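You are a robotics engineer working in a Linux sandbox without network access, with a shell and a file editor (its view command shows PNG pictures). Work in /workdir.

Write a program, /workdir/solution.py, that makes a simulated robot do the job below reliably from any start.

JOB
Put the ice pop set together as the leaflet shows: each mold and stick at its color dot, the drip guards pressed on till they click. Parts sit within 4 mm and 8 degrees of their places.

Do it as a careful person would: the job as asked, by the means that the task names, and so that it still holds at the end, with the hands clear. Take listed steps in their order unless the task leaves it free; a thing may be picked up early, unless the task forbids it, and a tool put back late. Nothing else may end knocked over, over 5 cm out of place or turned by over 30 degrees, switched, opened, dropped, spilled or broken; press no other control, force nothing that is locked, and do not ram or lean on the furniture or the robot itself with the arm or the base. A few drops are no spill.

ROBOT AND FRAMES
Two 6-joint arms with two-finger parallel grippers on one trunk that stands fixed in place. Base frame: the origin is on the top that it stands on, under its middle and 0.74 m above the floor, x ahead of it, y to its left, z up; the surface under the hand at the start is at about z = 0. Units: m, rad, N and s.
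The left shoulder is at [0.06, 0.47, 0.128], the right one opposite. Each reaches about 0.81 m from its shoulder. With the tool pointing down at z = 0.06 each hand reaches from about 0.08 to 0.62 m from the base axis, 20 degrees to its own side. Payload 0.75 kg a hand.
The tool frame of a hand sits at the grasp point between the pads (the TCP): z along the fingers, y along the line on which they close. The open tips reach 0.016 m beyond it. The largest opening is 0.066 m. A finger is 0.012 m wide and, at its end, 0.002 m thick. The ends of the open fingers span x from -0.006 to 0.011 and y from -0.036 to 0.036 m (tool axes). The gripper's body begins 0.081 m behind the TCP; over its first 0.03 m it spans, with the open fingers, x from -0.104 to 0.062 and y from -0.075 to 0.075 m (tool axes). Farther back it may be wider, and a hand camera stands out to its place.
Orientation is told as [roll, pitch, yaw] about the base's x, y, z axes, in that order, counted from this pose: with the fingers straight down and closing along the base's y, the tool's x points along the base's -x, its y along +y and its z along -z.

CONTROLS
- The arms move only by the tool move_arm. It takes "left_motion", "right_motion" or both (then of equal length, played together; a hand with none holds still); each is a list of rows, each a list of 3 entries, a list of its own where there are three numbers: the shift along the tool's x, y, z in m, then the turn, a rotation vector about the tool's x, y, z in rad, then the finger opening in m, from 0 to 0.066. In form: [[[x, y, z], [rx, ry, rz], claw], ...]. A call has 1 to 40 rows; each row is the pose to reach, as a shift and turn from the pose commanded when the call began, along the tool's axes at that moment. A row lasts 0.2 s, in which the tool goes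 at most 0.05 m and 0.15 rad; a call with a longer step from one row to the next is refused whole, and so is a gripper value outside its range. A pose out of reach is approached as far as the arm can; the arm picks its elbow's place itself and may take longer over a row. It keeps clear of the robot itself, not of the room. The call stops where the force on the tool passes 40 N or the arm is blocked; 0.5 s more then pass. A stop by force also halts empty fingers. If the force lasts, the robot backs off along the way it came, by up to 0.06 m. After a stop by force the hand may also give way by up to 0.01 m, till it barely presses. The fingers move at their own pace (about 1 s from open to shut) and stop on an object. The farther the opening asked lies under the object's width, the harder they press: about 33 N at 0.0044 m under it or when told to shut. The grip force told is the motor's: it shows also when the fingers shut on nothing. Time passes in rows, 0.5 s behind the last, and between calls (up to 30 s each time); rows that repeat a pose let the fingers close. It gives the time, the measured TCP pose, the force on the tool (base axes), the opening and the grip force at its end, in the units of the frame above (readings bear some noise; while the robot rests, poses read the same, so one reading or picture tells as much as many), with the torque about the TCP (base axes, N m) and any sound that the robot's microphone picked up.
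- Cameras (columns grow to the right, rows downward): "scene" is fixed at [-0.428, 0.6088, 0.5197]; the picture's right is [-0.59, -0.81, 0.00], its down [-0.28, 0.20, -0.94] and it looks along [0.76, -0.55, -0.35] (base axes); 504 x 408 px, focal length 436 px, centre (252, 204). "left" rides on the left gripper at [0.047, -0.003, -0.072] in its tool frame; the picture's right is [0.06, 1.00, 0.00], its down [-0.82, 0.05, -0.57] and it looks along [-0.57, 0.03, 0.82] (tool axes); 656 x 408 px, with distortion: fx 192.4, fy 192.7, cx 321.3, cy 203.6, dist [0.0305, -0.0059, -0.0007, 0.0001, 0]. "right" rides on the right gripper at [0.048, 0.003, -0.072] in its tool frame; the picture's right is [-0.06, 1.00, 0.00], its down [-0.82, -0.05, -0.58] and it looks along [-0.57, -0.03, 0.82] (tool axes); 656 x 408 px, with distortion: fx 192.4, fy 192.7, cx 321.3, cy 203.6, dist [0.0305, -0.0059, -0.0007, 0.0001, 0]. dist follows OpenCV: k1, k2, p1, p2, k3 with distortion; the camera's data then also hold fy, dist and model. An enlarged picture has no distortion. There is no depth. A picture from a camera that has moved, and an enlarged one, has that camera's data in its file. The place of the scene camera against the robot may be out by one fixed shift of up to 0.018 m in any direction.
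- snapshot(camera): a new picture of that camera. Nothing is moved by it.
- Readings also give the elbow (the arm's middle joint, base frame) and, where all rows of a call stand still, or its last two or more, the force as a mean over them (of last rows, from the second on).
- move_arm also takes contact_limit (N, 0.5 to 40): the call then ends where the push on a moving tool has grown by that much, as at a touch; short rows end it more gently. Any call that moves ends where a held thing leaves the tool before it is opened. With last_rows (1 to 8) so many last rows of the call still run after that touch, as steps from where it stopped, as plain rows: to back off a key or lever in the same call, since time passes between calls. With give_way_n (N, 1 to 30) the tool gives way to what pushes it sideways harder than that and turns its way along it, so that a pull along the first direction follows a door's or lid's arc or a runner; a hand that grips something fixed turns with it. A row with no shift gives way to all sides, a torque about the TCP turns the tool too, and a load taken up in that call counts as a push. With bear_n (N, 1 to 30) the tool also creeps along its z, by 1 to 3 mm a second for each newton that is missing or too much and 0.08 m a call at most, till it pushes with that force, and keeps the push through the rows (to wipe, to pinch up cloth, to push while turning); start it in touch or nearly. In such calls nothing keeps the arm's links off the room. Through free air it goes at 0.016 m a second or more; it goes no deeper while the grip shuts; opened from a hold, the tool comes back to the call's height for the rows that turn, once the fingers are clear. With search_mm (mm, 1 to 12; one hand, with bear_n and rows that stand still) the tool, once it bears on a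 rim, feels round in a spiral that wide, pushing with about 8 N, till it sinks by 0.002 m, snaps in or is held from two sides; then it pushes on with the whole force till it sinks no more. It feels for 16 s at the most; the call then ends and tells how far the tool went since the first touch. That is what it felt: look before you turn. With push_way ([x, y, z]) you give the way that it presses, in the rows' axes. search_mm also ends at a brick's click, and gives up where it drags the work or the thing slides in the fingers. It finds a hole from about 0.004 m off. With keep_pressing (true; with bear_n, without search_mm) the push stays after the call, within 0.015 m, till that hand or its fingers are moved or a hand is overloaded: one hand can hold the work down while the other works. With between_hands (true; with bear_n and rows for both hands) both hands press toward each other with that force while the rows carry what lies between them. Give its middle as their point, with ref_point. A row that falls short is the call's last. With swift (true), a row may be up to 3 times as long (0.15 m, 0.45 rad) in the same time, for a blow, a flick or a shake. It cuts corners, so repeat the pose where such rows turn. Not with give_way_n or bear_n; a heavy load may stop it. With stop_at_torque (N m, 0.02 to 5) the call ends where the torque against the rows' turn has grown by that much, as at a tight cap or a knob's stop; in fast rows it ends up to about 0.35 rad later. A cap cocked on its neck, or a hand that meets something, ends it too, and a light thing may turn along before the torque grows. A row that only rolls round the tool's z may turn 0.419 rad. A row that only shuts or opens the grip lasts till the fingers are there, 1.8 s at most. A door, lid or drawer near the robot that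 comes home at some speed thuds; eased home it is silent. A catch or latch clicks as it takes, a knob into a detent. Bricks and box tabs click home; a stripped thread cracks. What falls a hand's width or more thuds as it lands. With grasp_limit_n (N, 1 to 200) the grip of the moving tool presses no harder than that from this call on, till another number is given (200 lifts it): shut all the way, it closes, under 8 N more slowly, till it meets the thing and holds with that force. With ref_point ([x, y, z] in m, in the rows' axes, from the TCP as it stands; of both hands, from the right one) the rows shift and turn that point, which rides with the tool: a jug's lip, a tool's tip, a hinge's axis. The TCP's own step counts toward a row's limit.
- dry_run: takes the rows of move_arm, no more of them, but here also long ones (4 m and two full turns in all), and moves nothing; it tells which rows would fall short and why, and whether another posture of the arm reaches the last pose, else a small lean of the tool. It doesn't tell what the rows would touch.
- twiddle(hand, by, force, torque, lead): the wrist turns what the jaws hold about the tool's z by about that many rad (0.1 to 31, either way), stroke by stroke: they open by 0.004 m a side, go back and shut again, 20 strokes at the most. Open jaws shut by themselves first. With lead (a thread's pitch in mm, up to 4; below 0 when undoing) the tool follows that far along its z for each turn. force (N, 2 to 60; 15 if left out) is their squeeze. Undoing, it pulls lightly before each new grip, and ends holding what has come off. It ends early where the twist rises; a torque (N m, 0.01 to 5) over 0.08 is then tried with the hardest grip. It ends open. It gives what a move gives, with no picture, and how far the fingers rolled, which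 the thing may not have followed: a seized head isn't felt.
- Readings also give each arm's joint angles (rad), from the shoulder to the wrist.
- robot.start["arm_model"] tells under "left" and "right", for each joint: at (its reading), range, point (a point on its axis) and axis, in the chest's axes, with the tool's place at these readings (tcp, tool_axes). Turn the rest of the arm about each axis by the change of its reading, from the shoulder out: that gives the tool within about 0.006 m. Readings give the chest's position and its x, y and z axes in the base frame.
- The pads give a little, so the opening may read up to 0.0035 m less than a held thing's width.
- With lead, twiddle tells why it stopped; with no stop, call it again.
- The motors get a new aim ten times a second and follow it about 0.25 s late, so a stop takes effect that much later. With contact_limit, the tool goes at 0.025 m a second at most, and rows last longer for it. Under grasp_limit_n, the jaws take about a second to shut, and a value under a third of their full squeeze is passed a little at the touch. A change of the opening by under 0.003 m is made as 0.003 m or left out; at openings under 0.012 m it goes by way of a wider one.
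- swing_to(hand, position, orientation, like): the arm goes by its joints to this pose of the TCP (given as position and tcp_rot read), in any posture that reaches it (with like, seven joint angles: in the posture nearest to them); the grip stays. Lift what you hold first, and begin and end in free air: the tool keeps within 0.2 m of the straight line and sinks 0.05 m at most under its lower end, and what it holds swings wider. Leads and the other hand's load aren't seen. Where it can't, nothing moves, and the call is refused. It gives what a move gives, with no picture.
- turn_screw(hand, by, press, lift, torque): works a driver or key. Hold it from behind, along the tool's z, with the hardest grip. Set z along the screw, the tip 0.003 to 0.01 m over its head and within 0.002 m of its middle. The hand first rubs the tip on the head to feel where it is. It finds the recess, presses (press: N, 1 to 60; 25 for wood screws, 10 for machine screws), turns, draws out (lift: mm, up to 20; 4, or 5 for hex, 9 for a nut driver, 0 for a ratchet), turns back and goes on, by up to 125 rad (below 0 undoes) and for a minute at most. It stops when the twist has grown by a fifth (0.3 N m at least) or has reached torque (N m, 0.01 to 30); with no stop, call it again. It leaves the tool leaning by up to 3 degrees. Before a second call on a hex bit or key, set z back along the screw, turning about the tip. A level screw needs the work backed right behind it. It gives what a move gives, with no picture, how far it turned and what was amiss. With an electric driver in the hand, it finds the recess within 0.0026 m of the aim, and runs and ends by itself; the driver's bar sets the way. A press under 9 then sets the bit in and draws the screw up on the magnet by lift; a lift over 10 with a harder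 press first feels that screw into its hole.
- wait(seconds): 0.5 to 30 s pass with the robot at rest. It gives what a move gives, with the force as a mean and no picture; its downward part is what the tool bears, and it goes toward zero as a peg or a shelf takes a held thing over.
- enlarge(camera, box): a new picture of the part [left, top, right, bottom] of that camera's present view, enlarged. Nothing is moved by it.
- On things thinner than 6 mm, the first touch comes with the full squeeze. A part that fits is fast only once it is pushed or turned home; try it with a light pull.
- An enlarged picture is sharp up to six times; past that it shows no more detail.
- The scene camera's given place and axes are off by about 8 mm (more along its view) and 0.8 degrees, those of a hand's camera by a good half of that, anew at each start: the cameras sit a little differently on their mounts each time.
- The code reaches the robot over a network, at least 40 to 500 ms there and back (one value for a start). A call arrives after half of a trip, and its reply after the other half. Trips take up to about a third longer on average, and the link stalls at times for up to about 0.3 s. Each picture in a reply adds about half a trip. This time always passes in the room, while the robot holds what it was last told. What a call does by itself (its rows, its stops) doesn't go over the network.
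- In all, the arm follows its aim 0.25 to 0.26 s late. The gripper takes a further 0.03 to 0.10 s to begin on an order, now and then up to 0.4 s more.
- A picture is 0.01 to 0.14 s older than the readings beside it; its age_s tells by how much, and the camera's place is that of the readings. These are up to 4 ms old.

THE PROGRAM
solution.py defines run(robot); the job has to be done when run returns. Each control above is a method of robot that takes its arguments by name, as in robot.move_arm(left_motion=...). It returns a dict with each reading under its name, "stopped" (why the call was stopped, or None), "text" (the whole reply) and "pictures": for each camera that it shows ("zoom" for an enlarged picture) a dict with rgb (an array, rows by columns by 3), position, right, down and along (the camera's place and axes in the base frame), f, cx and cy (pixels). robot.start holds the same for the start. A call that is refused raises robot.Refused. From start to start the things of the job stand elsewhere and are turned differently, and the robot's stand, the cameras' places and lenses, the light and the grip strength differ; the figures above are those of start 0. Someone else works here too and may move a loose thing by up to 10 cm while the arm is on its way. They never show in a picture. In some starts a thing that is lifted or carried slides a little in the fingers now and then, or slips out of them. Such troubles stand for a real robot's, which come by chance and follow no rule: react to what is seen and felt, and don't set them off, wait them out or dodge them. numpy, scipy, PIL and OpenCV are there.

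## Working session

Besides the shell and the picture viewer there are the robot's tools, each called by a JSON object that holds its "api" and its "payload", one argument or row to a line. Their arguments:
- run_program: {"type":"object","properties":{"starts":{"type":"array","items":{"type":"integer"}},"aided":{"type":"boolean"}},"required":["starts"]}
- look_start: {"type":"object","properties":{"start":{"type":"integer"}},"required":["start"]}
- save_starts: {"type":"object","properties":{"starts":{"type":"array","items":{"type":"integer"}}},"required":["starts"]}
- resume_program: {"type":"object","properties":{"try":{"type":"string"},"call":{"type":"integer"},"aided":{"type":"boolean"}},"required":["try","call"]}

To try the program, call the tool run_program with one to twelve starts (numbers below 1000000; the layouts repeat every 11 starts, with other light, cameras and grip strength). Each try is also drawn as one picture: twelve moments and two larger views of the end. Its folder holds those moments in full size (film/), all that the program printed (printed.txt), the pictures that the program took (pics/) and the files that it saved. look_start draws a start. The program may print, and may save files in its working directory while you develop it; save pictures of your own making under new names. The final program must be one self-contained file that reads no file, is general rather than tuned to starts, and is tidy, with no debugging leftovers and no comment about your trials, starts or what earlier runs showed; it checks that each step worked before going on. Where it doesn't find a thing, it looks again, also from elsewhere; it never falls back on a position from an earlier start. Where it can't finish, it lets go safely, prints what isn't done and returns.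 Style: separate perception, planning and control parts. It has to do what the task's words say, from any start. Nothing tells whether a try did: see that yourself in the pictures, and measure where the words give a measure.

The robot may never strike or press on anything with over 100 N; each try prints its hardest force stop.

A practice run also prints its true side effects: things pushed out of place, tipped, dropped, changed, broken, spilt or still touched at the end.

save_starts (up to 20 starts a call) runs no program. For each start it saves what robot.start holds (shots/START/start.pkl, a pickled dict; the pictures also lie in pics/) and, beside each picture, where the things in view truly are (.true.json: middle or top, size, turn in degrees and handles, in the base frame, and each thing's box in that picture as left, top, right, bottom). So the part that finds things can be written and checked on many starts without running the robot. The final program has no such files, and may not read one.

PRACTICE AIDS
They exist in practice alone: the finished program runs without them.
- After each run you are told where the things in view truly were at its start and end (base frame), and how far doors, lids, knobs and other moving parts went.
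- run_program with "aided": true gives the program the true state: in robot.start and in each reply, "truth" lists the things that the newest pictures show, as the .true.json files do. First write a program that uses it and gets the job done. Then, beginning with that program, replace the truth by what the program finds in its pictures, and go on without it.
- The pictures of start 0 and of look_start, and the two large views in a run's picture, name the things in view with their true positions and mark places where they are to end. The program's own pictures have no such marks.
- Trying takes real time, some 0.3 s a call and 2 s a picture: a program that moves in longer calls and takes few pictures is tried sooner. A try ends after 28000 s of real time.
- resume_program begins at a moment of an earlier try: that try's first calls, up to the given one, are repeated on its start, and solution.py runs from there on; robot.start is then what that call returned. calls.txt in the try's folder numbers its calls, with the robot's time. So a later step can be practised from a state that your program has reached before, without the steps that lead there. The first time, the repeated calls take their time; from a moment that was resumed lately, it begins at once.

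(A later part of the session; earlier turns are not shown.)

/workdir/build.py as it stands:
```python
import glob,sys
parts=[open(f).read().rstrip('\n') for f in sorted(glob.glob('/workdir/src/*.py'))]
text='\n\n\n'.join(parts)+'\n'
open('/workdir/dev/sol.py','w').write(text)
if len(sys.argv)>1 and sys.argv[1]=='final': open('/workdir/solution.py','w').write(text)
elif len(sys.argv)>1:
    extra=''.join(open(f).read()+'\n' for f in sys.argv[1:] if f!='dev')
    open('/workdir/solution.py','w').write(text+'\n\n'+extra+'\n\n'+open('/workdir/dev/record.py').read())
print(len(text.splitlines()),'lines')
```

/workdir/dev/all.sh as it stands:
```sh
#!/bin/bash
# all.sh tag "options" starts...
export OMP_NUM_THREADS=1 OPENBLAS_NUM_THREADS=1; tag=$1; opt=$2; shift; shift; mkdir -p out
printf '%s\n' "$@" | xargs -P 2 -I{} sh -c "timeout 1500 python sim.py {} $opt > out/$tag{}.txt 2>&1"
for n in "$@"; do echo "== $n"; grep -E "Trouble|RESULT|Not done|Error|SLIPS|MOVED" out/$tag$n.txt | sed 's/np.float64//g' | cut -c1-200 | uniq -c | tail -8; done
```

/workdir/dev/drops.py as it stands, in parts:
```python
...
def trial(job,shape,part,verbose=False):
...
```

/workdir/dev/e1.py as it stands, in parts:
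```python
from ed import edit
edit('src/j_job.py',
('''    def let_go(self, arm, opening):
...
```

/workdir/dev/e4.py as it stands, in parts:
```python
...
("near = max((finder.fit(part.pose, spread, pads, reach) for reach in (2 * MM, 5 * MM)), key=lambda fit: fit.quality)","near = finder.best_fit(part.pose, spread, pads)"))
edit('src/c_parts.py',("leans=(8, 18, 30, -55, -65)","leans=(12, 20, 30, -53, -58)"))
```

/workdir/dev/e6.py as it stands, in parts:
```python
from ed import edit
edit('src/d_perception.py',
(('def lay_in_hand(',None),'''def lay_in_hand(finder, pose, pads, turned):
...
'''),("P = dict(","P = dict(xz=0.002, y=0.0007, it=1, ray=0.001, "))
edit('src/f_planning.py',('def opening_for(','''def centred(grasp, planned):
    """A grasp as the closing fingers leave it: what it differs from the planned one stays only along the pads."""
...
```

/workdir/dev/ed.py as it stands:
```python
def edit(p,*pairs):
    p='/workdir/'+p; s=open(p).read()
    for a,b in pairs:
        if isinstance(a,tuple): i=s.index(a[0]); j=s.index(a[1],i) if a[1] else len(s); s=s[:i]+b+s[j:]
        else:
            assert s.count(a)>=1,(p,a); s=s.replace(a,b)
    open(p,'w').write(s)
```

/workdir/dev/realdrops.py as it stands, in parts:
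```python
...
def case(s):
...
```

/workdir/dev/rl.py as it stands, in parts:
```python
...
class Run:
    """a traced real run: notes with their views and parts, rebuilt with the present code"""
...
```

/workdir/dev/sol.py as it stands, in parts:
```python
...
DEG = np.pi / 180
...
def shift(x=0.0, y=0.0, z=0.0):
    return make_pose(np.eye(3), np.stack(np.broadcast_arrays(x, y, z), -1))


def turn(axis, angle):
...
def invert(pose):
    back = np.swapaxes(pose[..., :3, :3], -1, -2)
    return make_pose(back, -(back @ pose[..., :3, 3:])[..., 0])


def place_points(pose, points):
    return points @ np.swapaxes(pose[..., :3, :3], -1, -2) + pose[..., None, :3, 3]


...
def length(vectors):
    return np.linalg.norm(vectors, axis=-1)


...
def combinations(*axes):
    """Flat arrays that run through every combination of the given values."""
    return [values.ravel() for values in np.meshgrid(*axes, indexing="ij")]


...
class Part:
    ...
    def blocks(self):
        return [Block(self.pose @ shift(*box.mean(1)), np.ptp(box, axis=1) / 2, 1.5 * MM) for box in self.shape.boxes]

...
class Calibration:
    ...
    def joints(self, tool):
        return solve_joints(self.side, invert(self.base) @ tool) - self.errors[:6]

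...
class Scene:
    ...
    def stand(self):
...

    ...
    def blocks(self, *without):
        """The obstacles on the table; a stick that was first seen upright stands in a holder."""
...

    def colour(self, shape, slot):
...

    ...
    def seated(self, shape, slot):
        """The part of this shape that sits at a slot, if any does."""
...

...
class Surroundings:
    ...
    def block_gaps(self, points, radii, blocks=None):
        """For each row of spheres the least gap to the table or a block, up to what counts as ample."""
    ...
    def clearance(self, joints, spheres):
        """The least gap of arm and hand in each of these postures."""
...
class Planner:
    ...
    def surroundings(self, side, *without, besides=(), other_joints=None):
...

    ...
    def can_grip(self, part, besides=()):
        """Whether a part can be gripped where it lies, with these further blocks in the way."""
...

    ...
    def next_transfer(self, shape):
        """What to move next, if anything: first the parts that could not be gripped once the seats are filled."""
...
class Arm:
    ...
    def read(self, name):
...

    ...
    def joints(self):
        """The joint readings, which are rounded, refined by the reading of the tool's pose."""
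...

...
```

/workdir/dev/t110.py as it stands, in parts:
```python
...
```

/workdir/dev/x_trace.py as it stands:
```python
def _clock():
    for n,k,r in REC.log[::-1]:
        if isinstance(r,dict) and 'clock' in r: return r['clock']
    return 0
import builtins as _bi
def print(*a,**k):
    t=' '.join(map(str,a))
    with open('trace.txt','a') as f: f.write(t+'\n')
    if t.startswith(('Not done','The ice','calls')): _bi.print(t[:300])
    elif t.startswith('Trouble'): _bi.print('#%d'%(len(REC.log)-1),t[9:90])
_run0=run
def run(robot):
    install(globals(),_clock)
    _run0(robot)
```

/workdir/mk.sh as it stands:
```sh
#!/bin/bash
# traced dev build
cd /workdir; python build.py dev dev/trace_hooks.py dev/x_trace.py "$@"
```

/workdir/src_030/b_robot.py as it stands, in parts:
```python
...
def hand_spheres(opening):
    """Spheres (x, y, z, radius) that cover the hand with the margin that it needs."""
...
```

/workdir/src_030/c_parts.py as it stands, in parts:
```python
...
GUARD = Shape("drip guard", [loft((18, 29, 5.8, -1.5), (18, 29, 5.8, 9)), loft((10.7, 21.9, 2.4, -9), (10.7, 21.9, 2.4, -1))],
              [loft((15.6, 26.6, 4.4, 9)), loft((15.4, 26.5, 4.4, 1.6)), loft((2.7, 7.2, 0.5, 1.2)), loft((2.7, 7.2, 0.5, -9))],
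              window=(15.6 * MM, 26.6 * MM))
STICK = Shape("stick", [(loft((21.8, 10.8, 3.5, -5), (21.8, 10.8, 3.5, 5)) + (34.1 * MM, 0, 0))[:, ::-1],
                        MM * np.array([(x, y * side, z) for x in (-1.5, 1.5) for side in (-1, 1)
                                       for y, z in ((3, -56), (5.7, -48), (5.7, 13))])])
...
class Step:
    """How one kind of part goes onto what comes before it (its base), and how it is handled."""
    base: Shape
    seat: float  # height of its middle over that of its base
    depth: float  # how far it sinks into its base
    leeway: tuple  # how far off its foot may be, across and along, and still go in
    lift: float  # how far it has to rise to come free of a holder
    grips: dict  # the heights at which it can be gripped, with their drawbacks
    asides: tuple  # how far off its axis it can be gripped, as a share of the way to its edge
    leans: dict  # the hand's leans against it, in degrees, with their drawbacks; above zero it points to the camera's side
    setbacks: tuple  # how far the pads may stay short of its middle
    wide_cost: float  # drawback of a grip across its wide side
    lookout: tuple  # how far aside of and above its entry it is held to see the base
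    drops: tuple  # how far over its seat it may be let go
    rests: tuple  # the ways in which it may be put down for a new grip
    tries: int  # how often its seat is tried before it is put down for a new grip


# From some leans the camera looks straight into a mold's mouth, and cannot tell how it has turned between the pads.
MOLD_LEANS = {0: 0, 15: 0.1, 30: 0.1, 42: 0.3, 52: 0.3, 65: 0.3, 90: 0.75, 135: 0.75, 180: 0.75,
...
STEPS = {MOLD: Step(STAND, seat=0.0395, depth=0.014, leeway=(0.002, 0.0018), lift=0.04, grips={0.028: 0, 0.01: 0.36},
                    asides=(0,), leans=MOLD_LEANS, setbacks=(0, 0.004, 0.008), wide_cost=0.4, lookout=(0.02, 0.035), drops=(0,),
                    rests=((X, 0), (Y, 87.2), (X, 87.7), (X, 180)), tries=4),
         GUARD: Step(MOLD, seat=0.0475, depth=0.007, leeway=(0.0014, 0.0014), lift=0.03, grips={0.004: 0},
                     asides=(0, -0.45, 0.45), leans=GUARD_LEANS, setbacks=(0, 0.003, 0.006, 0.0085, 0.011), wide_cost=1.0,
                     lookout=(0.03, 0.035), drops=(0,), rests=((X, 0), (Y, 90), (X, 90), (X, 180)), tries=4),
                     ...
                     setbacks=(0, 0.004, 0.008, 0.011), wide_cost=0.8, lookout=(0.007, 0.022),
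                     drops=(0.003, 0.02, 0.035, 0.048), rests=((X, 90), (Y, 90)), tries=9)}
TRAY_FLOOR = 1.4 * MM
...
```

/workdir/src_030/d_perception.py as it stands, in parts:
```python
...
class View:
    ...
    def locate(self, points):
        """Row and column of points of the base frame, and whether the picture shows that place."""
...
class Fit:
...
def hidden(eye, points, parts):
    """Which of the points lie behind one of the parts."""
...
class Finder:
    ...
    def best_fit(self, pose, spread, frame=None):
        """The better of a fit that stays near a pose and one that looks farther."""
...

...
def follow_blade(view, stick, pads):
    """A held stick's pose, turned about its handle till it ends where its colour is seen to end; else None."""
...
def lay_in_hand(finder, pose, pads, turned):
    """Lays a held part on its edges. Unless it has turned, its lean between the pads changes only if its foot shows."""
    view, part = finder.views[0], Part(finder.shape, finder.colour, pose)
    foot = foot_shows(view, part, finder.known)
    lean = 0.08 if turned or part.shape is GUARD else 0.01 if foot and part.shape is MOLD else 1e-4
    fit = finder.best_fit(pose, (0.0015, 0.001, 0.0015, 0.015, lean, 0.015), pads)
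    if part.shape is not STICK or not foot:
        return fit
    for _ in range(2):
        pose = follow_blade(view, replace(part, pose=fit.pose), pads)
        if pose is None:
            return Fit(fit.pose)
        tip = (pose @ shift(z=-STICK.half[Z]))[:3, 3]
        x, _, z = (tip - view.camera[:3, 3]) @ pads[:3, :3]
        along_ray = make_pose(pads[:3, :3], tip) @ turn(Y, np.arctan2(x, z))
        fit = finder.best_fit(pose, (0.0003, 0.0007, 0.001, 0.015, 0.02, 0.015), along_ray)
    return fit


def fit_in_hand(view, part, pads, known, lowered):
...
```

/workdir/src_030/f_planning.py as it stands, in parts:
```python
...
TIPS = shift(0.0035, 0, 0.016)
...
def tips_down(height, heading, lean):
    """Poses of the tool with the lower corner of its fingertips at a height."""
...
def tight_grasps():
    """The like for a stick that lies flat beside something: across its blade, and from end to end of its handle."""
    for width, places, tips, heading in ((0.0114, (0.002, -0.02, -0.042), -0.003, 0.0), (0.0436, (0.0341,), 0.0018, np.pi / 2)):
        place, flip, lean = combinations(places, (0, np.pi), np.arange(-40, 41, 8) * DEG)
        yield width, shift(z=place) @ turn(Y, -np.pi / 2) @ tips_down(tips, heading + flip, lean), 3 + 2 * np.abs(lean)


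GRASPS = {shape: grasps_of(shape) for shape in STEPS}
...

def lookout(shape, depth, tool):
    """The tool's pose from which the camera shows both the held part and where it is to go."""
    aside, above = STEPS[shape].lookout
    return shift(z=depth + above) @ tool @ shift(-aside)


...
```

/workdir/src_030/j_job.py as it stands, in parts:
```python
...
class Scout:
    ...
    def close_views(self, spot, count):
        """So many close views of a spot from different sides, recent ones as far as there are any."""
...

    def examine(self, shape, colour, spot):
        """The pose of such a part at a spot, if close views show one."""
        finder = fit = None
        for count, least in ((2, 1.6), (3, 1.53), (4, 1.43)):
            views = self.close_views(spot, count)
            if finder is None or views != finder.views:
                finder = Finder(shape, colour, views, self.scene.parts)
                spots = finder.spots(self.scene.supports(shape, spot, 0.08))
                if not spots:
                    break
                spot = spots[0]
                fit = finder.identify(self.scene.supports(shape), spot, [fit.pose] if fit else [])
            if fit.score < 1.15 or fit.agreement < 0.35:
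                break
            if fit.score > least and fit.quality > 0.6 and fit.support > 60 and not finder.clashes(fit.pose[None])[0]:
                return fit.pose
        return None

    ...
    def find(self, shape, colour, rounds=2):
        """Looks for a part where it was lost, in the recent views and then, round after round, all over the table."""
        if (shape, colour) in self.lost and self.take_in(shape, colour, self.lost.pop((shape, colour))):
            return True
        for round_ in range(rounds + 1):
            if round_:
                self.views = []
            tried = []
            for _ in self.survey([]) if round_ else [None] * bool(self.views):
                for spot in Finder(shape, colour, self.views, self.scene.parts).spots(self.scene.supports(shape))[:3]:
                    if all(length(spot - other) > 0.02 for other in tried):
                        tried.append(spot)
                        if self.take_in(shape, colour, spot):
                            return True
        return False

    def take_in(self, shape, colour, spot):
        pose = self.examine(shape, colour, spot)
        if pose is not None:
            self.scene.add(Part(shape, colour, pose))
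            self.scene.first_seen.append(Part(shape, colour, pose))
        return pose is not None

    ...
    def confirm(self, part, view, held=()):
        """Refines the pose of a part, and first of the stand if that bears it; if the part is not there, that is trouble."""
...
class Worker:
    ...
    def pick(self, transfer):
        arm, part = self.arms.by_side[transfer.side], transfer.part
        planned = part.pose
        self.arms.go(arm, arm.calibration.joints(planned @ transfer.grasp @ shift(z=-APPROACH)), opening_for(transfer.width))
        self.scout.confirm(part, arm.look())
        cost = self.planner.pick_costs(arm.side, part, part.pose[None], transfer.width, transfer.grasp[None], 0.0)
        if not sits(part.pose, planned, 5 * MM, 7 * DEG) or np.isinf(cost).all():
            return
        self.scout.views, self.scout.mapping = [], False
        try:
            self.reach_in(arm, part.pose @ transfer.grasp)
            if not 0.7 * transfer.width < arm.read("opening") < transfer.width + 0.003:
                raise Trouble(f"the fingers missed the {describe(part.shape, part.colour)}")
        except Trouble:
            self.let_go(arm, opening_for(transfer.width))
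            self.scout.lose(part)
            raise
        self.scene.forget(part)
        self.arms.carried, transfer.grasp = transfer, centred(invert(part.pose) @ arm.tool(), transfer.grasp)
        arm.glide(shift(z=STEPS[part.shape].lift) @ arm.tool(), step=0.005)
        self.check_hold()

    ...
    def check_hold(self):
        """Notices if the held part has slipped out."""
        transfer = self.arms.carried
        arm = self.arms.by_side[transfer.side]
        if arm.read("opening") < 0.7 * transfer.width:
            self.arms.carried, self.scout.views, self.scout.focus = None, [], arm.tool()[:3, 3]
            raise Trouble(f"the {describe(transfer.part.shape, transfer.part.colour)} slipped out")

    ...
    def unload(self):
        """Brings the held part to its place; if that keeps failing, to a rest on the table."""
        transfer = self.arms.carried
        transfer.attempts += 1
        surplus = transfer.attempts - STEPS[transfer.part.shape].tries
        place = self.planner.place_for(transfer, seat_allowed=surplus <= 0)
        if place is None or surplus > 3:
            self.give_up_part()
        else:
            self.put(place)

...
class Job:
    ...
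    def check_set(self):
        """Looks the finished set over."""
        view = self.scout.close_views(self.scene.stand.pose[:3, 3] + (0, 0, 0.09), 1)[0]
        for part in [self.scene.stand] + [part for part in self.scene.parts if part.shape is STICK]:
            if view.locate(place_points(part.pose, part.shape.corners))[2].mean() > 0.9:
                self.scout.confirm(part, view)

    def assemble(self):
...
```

```bash
cd /workdir/dev; export OMP_NUM_THREADS=1; python - <<'E'
from ed import edit
edit('src/d_perception.py',
('''    fit = finder.best_fit(pose, (0.0015, 0.001, 0.0015, 0.015, lean, 0.015), pads)
    if part.shape is not STICK or not foot:
        return fit
    for _ in range(2):
        pose = follow_blade(view, replace(part, pose=fit.pose), pads)
        if pose is None:
            return Fit(fit.pose)
''','''    fit = plain = finder.best_fit(pose, (0.0015, 0.001, 0.0015, 0.015, lean, 0.015), pads)
    for _ in range(2 if part.shape is STICK and foot else 0):
        pose = follow_blade(view, replace(part, pose=fit.pose), pads)
        if pose is None:
            fit = Fit(fit.pose)
            break
'''),
('''        fit = finder.best_fit(pose, (0.0003, 0.0007, 0.001, 0.015, 0.02, 0.015), along_ray)
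    return fit
''','''        fit = finder.best_fit(pose, (0.0003, 0.0007, 0.001, 0.015, 0.02, 0.015), along_ray)
    # At a glancing angle a blade pales toward its end, so edges that fit clearly better overrule its colour.
    return plain if plain.quality > max(fit.quality + 0.04, 0.8) else fit
'''))
edit('src/f_planning.py',
('''    """The like for a stick that lies flat beside something: across its blade, and from end to end of its handle."""
    for width, places, tips, heading in ((0.0114, (0.002, -0.02, -0.042), -0.003, 0.0), (0.0436, (0.0341,), 0.0018, np.pi / 2)):
        place, flip, lean = combinations(places, (0, np.pi), np.arange(-40, 41, 8) * DEG)
        yield width, shift(z=place) @ turn(Y, -np.pi / 2) @ tips_down(tips, heading + flip, lean), 3 + 2 * np.abs(lean)
''','''    """The like for a stick that lies beside something: across its blade either way, and from end to end of its handle."""
    flat, on_edge, blade = turn(Y, -np.pi / 2), turn(X, -np.pi / 2) @ turn(Z, np.pi / 2), (-0.008, -0.025, -0.042)
    for width, way, places, heights in ((0.0114, flat, blade, (-0.003,)), (0.003, on_edge, blade, (-0.003,)),
                                        (0.0436, flat @ turn(Z, np.pi / 2), (0.0341,), (-0.0005, 0.0018))):
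        place, height, flip, lean = combinations(places, heights, (0, np.pi), np.arange(-40, 41, 8) * DEG)
        yield width, shift(z=place) @ way @ tips_down(height, flip, lean), 3 + 2 * np.abs(lean) + 2 * (height > 0)
'''),
('''def lookout(shape''','''def least_opening(width):
    """What the opening reads at the least while the fingers, whose pads give a little, hold this width."""
    return 0.7 * (width - 0.002)


def lookout(shape'''),
('''    cost: float
    attempts: int = 0
''','''    cost: float
    attempts: int = 0

    @property
    def tries(self):
        upright, steep = STEPS[self.part.shape].tries
        return upright if self.grasp[Z, Z] < -0.75 else steep
'''))
edit('src/c_parts.py',
('''    tries: int  # how often its seat is tried before it is put down for a new grip''','''    tries: tuple  # how often its seat is tried, in an upright and in a steep grip, before it is put down for a new one'''),
('(X, 180)), tries=4),\n         GUARD','(X, 180)), tries=(4, 4)),\n         GUARD'),
('(X, 180)), tries=4),\n         STICK','(X, 180)), tries=(4, 4)),\n         STICK'),
('tries=9)','tries=(9, 3))'))
edit('src/j_job.py',
('surplus = transfer.attempts - STEPS[transfer.part.shape].tries','surplus = transfer.attempts - transfer.tries'),
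('if not 0.7 * transfer.width < arm.read','if not least_opening(transfer.width) < arm.read'),
('if arm.read("opening") < 0.7 * transfer.width:','if arm.read("opening") < least_opening(transfer.width):'),
('''    def examine(self, shape, colour, spot):
        """The pose of such a part at a spot, if close views show one."""
        finder = fit = None
        for count, least in ((2, 1.6), (3, 1.53), (4, 1.43)):''','''    def examine(self, shape, colour, spot, last_resort):
        """The pose of such a part at a spot, if close views show one; as a last resort it may be partly hidden."""
        finder = fit = None
        for count, least in ((2, 1.6), (3, 1.53), (4, 1.33 if last_resort else 1.43)):'''),
('''                        if self.take_in(shape, colour, spot):
''','''                        if self.take_in(shape, colour, spot, last_resort=round_ == 2):
'''),
('''    def take_in(self, shape, colour, spot):
        pose = self.examine(shape, colour, spot)''','''    def take_in(self, shape, colour, spot, last_resort=False):
        pose = self.examine(shape, colour, spot, last_resort)'''),
('''        """Looks the finished set over."""
        view = self.scout.close_views(self.scene.stand.pose[:3, 3] + (0, 0, 0.09), 1)[0]
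        for part in [self.scene.stand] + [part for part in self.scene.parts if part.shape is STICK]:
            if view.locate(place_points(part.pose, part.shape.corners))[2].mean() > 0.9:
                self.scout.confirm(part, view)
''','''        """Looks the finished set over: a stick stands in its place only as long as all that bears it does."""
        for stick in [self.scene.seated(STICK, slot) for slot in (1, 2, 0, 3)]:
            for view in self.scout.close_views(stick.pose[:3, 3] + (0, 0, 0.03), 1)[:1]:
                self.scout.confirm(stick, view)
'''))
E
cd ..; python build.py; grep -n "examine\|take_in" dev/*.py mk.sh build.py | grep -v "^dev/sol.py" | head; cd dev; python - <<'E'
from sol import *
for w,g,c in GRASPS[STICK]: print(w,len(g),np.round(g[len(g)//4,:3,1],2),np.round(g[len(g)//4,:3,2],2),np.round((g[len(g)//4]@TIPS)[:3,3]*1e3,1))
E
python t110.py 030_start12 525 576
```

```text
2398 lines
dev/e5.py:32:(("    def examine(self","    def take_stock"),'''    def examine(self, shape, colour, spot):
dev/e5.py:67:        if (shape, colour) in self.lost and self.take_in(shape, colour, self.lost.pop((shape, colour))):
dev/e5.py:77:                        if self.take_in(shape, colour, spot):
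dev/e5.py:81:    def take_in(self, shape, colour, spot):
dev/e5.py:82:        pose = self.examine(shape, colour, spot)
dev/sol_027.py:1943:    def examine(self, shape, colour, spot):
dev/sol_027.py:1986:        if (shape, colour) in self.lost and self.take_in(shape, colour, self.lost.pop((shape, colour))):
dev/sol_027.py:1996:                        if self.take_in(shape, colour, spot):
dev/sol_027.py:2000:    def take_in(self, shape, colour, spot):
dev/sol_027.py:2001:        pose = self.examine(shape, colour, spot)
0.01 264 [-1.  0.  0.] [ 0.    0.21 -0.98] [-0.  -1.1 40.8]
0.0216 214 [-0. -1.  0.] [ 0.94 -0.    0.34] [-0.2  0.  38.5]
0.0114 66 [-0. -1. -0.] [ 1.  0. -0.] [ 3.  0. -8.]
0.003 66 [ 1. -0.  0.] [-0. -1.  0.] [-0. -3. -8.]
0.0436 44 [ 0. -0.  1.] [ 0.77 -0.64 -0.  ] [-3.7  0.  34.1]
hand ['kind', 'pose', 'q', 'views', 'part', 'known', 'call', 'pads']
525 foot True 0.8359296661923232 0.2556879739978331 [-0.2  0.2 -0.1  0.2 -0.  -0.5]
hand ['kind', 'pose', 'q', 'views', 'part', 'known', 'call', 'pads']
576 foot True 0.8915946464449233 0.5714285605403248 [-0.1 -0.5 -0.3  0.  -0.1  0. ]
```

```bash
cd /workdir/dev; export OMP_NUM_THREADS=1; cat > realdrops2.py <<'E'
import rl,pickle,realdrops as D,drops,numpy as np
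from sol import *
P={}
for s,c in ((15,398),(14,470),(4,417),(13,426),(2,465)):
    R=rl.Run('030_start%d'%s if s!=1 else '030_start1'); ns=[n for n in R.notes if n['kind']=='identify' and n['call']<=c and n['part'][0]=='stick']; n=ns[-1]
    P[s]=(n['pose'],n['part'][1],[p for p in n['known'] if p[0]=='stand'][0][2])
D.poses=lambda:P
for s in P:
    job,part,d=D.case(s); print(s,np.round(d*1e3),np.round(part.pose[:3,3]*1e3),'up',drops.lie(part),'can grip',job.planner.can_grip(part),end=' ')
    t=job.planner.next_transfer(STICK); print(t and (t.width,t.cost),drops.trial(job,STICK,part),flush=True)
E
(timeout 560 python realdrops2.py > out/rd2.txt 2>&1 &) ; timeout 560 python realdrops.py; cat out/rd2.txt
```

```text
0 [ 0. -1.  0.] [ 223. -202.    5.] can grip True (True, ['-x 9 (26s)', 'seat 5 (3s)'])
1 [1. 0. 0.] [ 428. -434.    5.] can grip True (True, ['-x 10 (24s)', 'seat 5 (4s)'])
2 [ 0. -0.  0.] [ 409. -338.   13.] can grip True (True, ['-x 14 (25s)', 'seat 7 (24s)'])
4 [-0.  1.  0.] [ 420. -366.    7.] can grip True (True, ['-x 15 (23s)', 'seat 5 (5s)'])
7 [0. 1. 0.] [ 264. -197.    6.] can grip True (True, ['-x 11 (28s)', 'seat 6 (3s)'])
8 [-1.  0.  0.] [ 336. -474.    8.] can grip True (True, ['-x 14 (26s)', 'seat 7 (3s)'])
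10 [-4.  1.  0.] [ 283. -130.    6.] can grip True (True, ['-x 16 (26s)', 'seat 5 (5s)'])
15 [ 0. -0.  0.] [ 350. -170.   29.] up +y can grip True (0.003, np.float64(6.7401436216689214)) (True, ['+y 7 (25s)', 'seat 3 (1s)'])
14 [-1.  1.  0.] [ 399. -346.   18.] up +y can grip False None (False, ['none'])
4 [-0.  1.  0.] [ 410. -377.   11.] up -x can grip True (0.0436, np.float64(12.677579792544472)) (True, ['-x 13 (23s)', 'seat 5 (4s)'])
13 [-1.  2.  0.] [ 364. -313.   47.] up -x can grip True (np.float64(0.0216), np.float64(6.837751172347341)) (True, ['seat 7 (23s)'])
2 [0. 1. 0.] [ 411. -277.   13.] up -x can grip True (0.0436, np.float64(18.19046794236349)) (True, ['-x 18 (26s)', 'seat 7 (26s)'])
```

```bash
cd /workdir/dev; export OMP_NUM_THREADS=1; cat > t114.py <<'E'
import rl,pickle,realdrops as D,drops,numpy as np
from sol import *
R=rl.Run('030_start14'); n=[n for n in R.notes if n['kind']=='identify' and n['call']<=402 and n['part'][0]=='stick'][-1]
D.poses=lambda:{14:(n['pose'],n['part'][1],[p for p in n['known'] if p[0]=='stand'][0][2])}
job,part,d=D.case(14); A=job.planner.surroundings('right',part)
for b in job.scene.blocks(part):
    q=invert(part.pose)@b.pose
    if length(q[:3,3])<.09: print(np.round(q[:3,3]*1e3),np.round(b.half*1e3))
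for z in np.arange(0.004,-0.052,-.004):
  for h in (-0.003,0.0,0.002):
    flip,lean=combinations((0,np.pi),np.arange(-40,41,8)*DEG)
    T=part.pose@shift(z=z)@turn(X,-np.pi/2)@turn(Z,np.pi/2)@tips_down(h,flip,lean); sp=hand_spheres(.015)
    g=A.block_gaps(place_points(T,sp[:,:3]),sp[:,3]); j=A.calibration.joints(T); c=A.clearance(j,sp); k=np.argmax(c)
    print('%.0f/%.0f: blocks %.1f all %.1f lean %.0f'%(z*1e3,h*1e3,g.max()*1e3,c.max()*1e3,np.degrees(lean[k])),end=' | ')
  print()
E
python t114.py; grep -n "def hand_spheres" -B22 -A16 ../src/b_robot.py
```

```text
74-
75-def gravity_load(side, joints):
76-    """Roughly the torque of the arm's weight on each joint."""
77-    poses = link_poses(side, joints)
78-    masses = [(1, 0.8, (0.04, 0, 0.2)), (2, 0.73, (0.19, 0, 0)), (4, 0.11, (0.046, 0, 0)), (5, 0.5, (0.11, 0, 0.01))]
79-    load = np.zeros(np.shape(joints))
80-    for link, mass, centre in masses:
81-        point = place_points(poses[link], np.array([centre]))[..., 0, :]
82-        load[..., :link + 1] -= 9.81 * mass * jacobian(side, joints, point)[..., Z, :link + 1]
83-    return load
84-
85-
86-def finger_corners(opening, sign, sections=FINGER_SECTIONS):
87-    return np.array([(x, sign * (opening / 2 + y), z) for z, *rest in sections for x in rest[:2] for y in rest[2:]])
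88-
89-
90-def box_surface(box, spacing):
91-    axes = [np.linspace(low, high, int(np.ceil((high - low) / spacing)) + 1) for low, high in np.reshape(box, (3, 2))]
92-    points = np.stack(combinations(*axes), -1)
93-    return points[np.isclose(points[..., None], np.reshape(box, (3, 2))).any((1, 2))]
94-
95-
96:def hand_spheres(opening):
97-    """Spheres (x, y, z, radius) that cover the hand with the margin that it needs."""
98-    spheres = []
99-    for z in MM * np.array([16, 12, 7, 0, -8, -17, -27, -38, -50, -62, -74]):
100-        low, high, inner, outer = [np.interp(-z, -FINGER_SECTIONS[:, 0], column) for column in FINGER_SECTIONS.T[1:]]
101-        spheres += [(x, sign * (opening / 2 + y), z, 1.2 * MM + 0.04 * (0.016 - z)) for sign in (-1, 1)
102-                    for x in np.linspace(low, high, 3 if z > -0.01 else 4) for y in (inner, outer)]
103-    spheres += [(*point, 7 * MM) for point in BODY_POINTS]
104-    return np.array(spheres)
105-
106-
107-BODY_POINTS = np.vstack([box_surface(box, spacing) for box, spacing in zip(HAND_BOXES, (0.023, 0.02, 0.04, 0.027, 0.045))])Traceback (most recent call last):
  File "/workdir/dev/t114.py", line 8, in <module>
    if length(q[:3,3])<.09: print(np.round(q[:3,3]*1e3),np.round(b.half*1e3))
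                                                                 ~~~~~~^~~~
TypeError: can't multiply sequence by non-int of type 'float'
```

```bash
cd /workdir/dev; export OMP_NUM_THREADS=1; sed -i 's/np.round(b.half\*1e3)/np.round(np.array(b.half)*1e3)/' t114.py; python t114.py
```

```text
[ 22.   4. -22.] [14. 14. 22.]
[28.  1. 40.] [14. 14. 22.]
4/-3: blocks -0.4 all -4.1 lean 24 | 4/0: blocks 0.9 all -3.3 lean 24 | 4/2: blocks 0.8 all -3.2 lean 24 | 
0/-3: blocks -1.9 all -5.8 lean 24 | 0/0: blocks -0.5 all -3.6 lean -32 | 0/2: blocks -0.1 all -2.9 lean -32 | 
-4/-3: blocks -3.5 all -5.8 lean -32 | -4/0: blocks -3.4 all -5.1 lean 32 | -4/2: blocks -3.0 all -3.1 lean 32 | 
-8/-3: blocks -5.1 all -5.1 lean -40 | -8/0: blocks -4.4 all -4.4 lean -40 | -8/2: blocks -4.5 all -4.5 lean -40 | 
-12/-3: blocks -7.4 all -7.4 lean -40 | -12/0: blocks -7.4 all -7.4 lean 40 | -12/2: blocks -7.5 all -7.5 lean 40 | 
-16/-3: blocks -7.7 all -7.7 lean 40 | -16/0: blocks -7.8 all -7.8 lean 40 | -16/2: blocks -7.8 all -7.8 lean 40 | 
-20/-3: blocks -8.0 all -8.0 lean 40 | -20/0: blocks -8.1 all -8.1 lean 40 | -20/2: blocks -8.2 all -8.2 lean 40 | 
-24/-3: blocks -8.1 all -8.3 lean 40 | -24/0: blocks -8.0 all -8.4 lean 40 | -24/2: blocks -8.1 all -8.3 lean -24 | 
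-28/-3: blocks -8.2 all -11.4 lean 40 | -28/0: blocks -7.9 all -10.5 lean -24 | -28/2: blocks -7.9 all -8.6 lean -24 | 
-32/-3: blocks -6.2 all -11.7 lean 40 | -32/0: blocks -6.0 all -10.8 lean -32 | -32/2: blocks -5.9 all -8.8 lean -32 | 
-36/-3: blocks -4.0 all -10.9 lean 32 | -36/0: blocks -3.9 all -11.1 lean 32 | -36/2: blocks -3.9 all -10.3 lean 40 | 
-40/-3: blocks -1.5 all -11.4 lean 40 | -40/0: blocks -1.4 all -11.5 lean 40 | -40/2: blocks -1.3 all -11.5 lean 40 | 
-44/-3: blocks 2.5 all -11.7 lean 40 | -44/0: blocks 2.6 all -11.8 lean 40 | -44/2: blocks 2.7 all -11.9 lean 40 | 
-48/-3: blocks 4.5 all -12.0 lean -16 | -48/0: blocks 6.6 all -12.0 lean -24 | -48/2: blocks 6.7 all -12.0 lean -32 | 
```

```bash
cd /workdir/dev; timeout 570 ./all.sh c "" 1 3; tail -12 out/c1.txt | cut -c1-200
```

```text
== 1
      1 RESULT good 12/12 clock 1104 pics 120 calls 311 hits {'left load table': (-0.5)} real 172 s (sim 26)
== 3
      1 RESULT good 12/12 clock 998 pics 107 calls 282 hits {'right load table': (-1.2)} real 166 s (sim 24)
1095   refit stand q0.80 f0.95 a0.53 c1.00 n192 d -0.1 0.0 0.1 deg -0.0 0.1 0.0 
1095   refit red stick q0.92 f0.95 a0.33 c1.00 n33 d 0.0 -0.5 -0.1 deg -0.0 -0.1 -1.1 
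1100   refit stand q0.78 f0.97 a0.45 c1.00 n128 d 0.1 0.0 0.1 deg 0.0 0.1 0.1 
1100   refit orange stick q0.94 f0.97 a0.49 c1.00 n39 d -0.2 0.4 -0.1 deg -0.0 -0.0 1.2 
1100   refit stand q0.78 f0.97 a0.45 c1.00 n127 d -0.0 -0.0 0.1 deg 0.0 0.0 -0.0 
1100   refit green stick q0.94 f0.98 a0.56 c1.00 n46 d -0.1 0.2 -0.3 deg 0.0 -0.0 0.8 
1100   refit stand q0.78 f0.97 a0.45 c1.00 n127 d 0.0 0.0 0.1 deg 0.0 0.0 0.0 
1100   refit red stick q0.92 f0.97 a0.47 c1.00 n43 d 0.0 -0.5 -0.1 deg 0.0 -0.0 -1.2 
1100   refit stand q0.78 f0.97 a0.45 c1.00 n128 d -0.0 -0.0 0.1 deg 0.0 0.0 0.0 
1100   refit blue stick q0.94 f0.98 a0.63 c1.00 n49 d 0.0 -0.1 -0.4 deg 0.0 -0.0 0.3 
The ice pop set is put together.
RESULT good 12/12 clock 1104 pics 120 calls 311 hits {'left load table': np.float64(-0.5)} real 172 s (sim 26)
```

```bash
cd /workdir; ./mk.sh dev/x_drop.py; cp -r src src_031; tail -3 solution.py
```

```text
2398 lines
        _pickle.dump(rec.log,open('log.pkl','wb'))
        if rec.notes: _pickle.dump(rec.notes,open('notes.pkl','wb'))
        print('calls',len(rec.log),'real %.0f s'%(_time.time()-rec.t0),'in calls %.0f s'%rec.spent)
```

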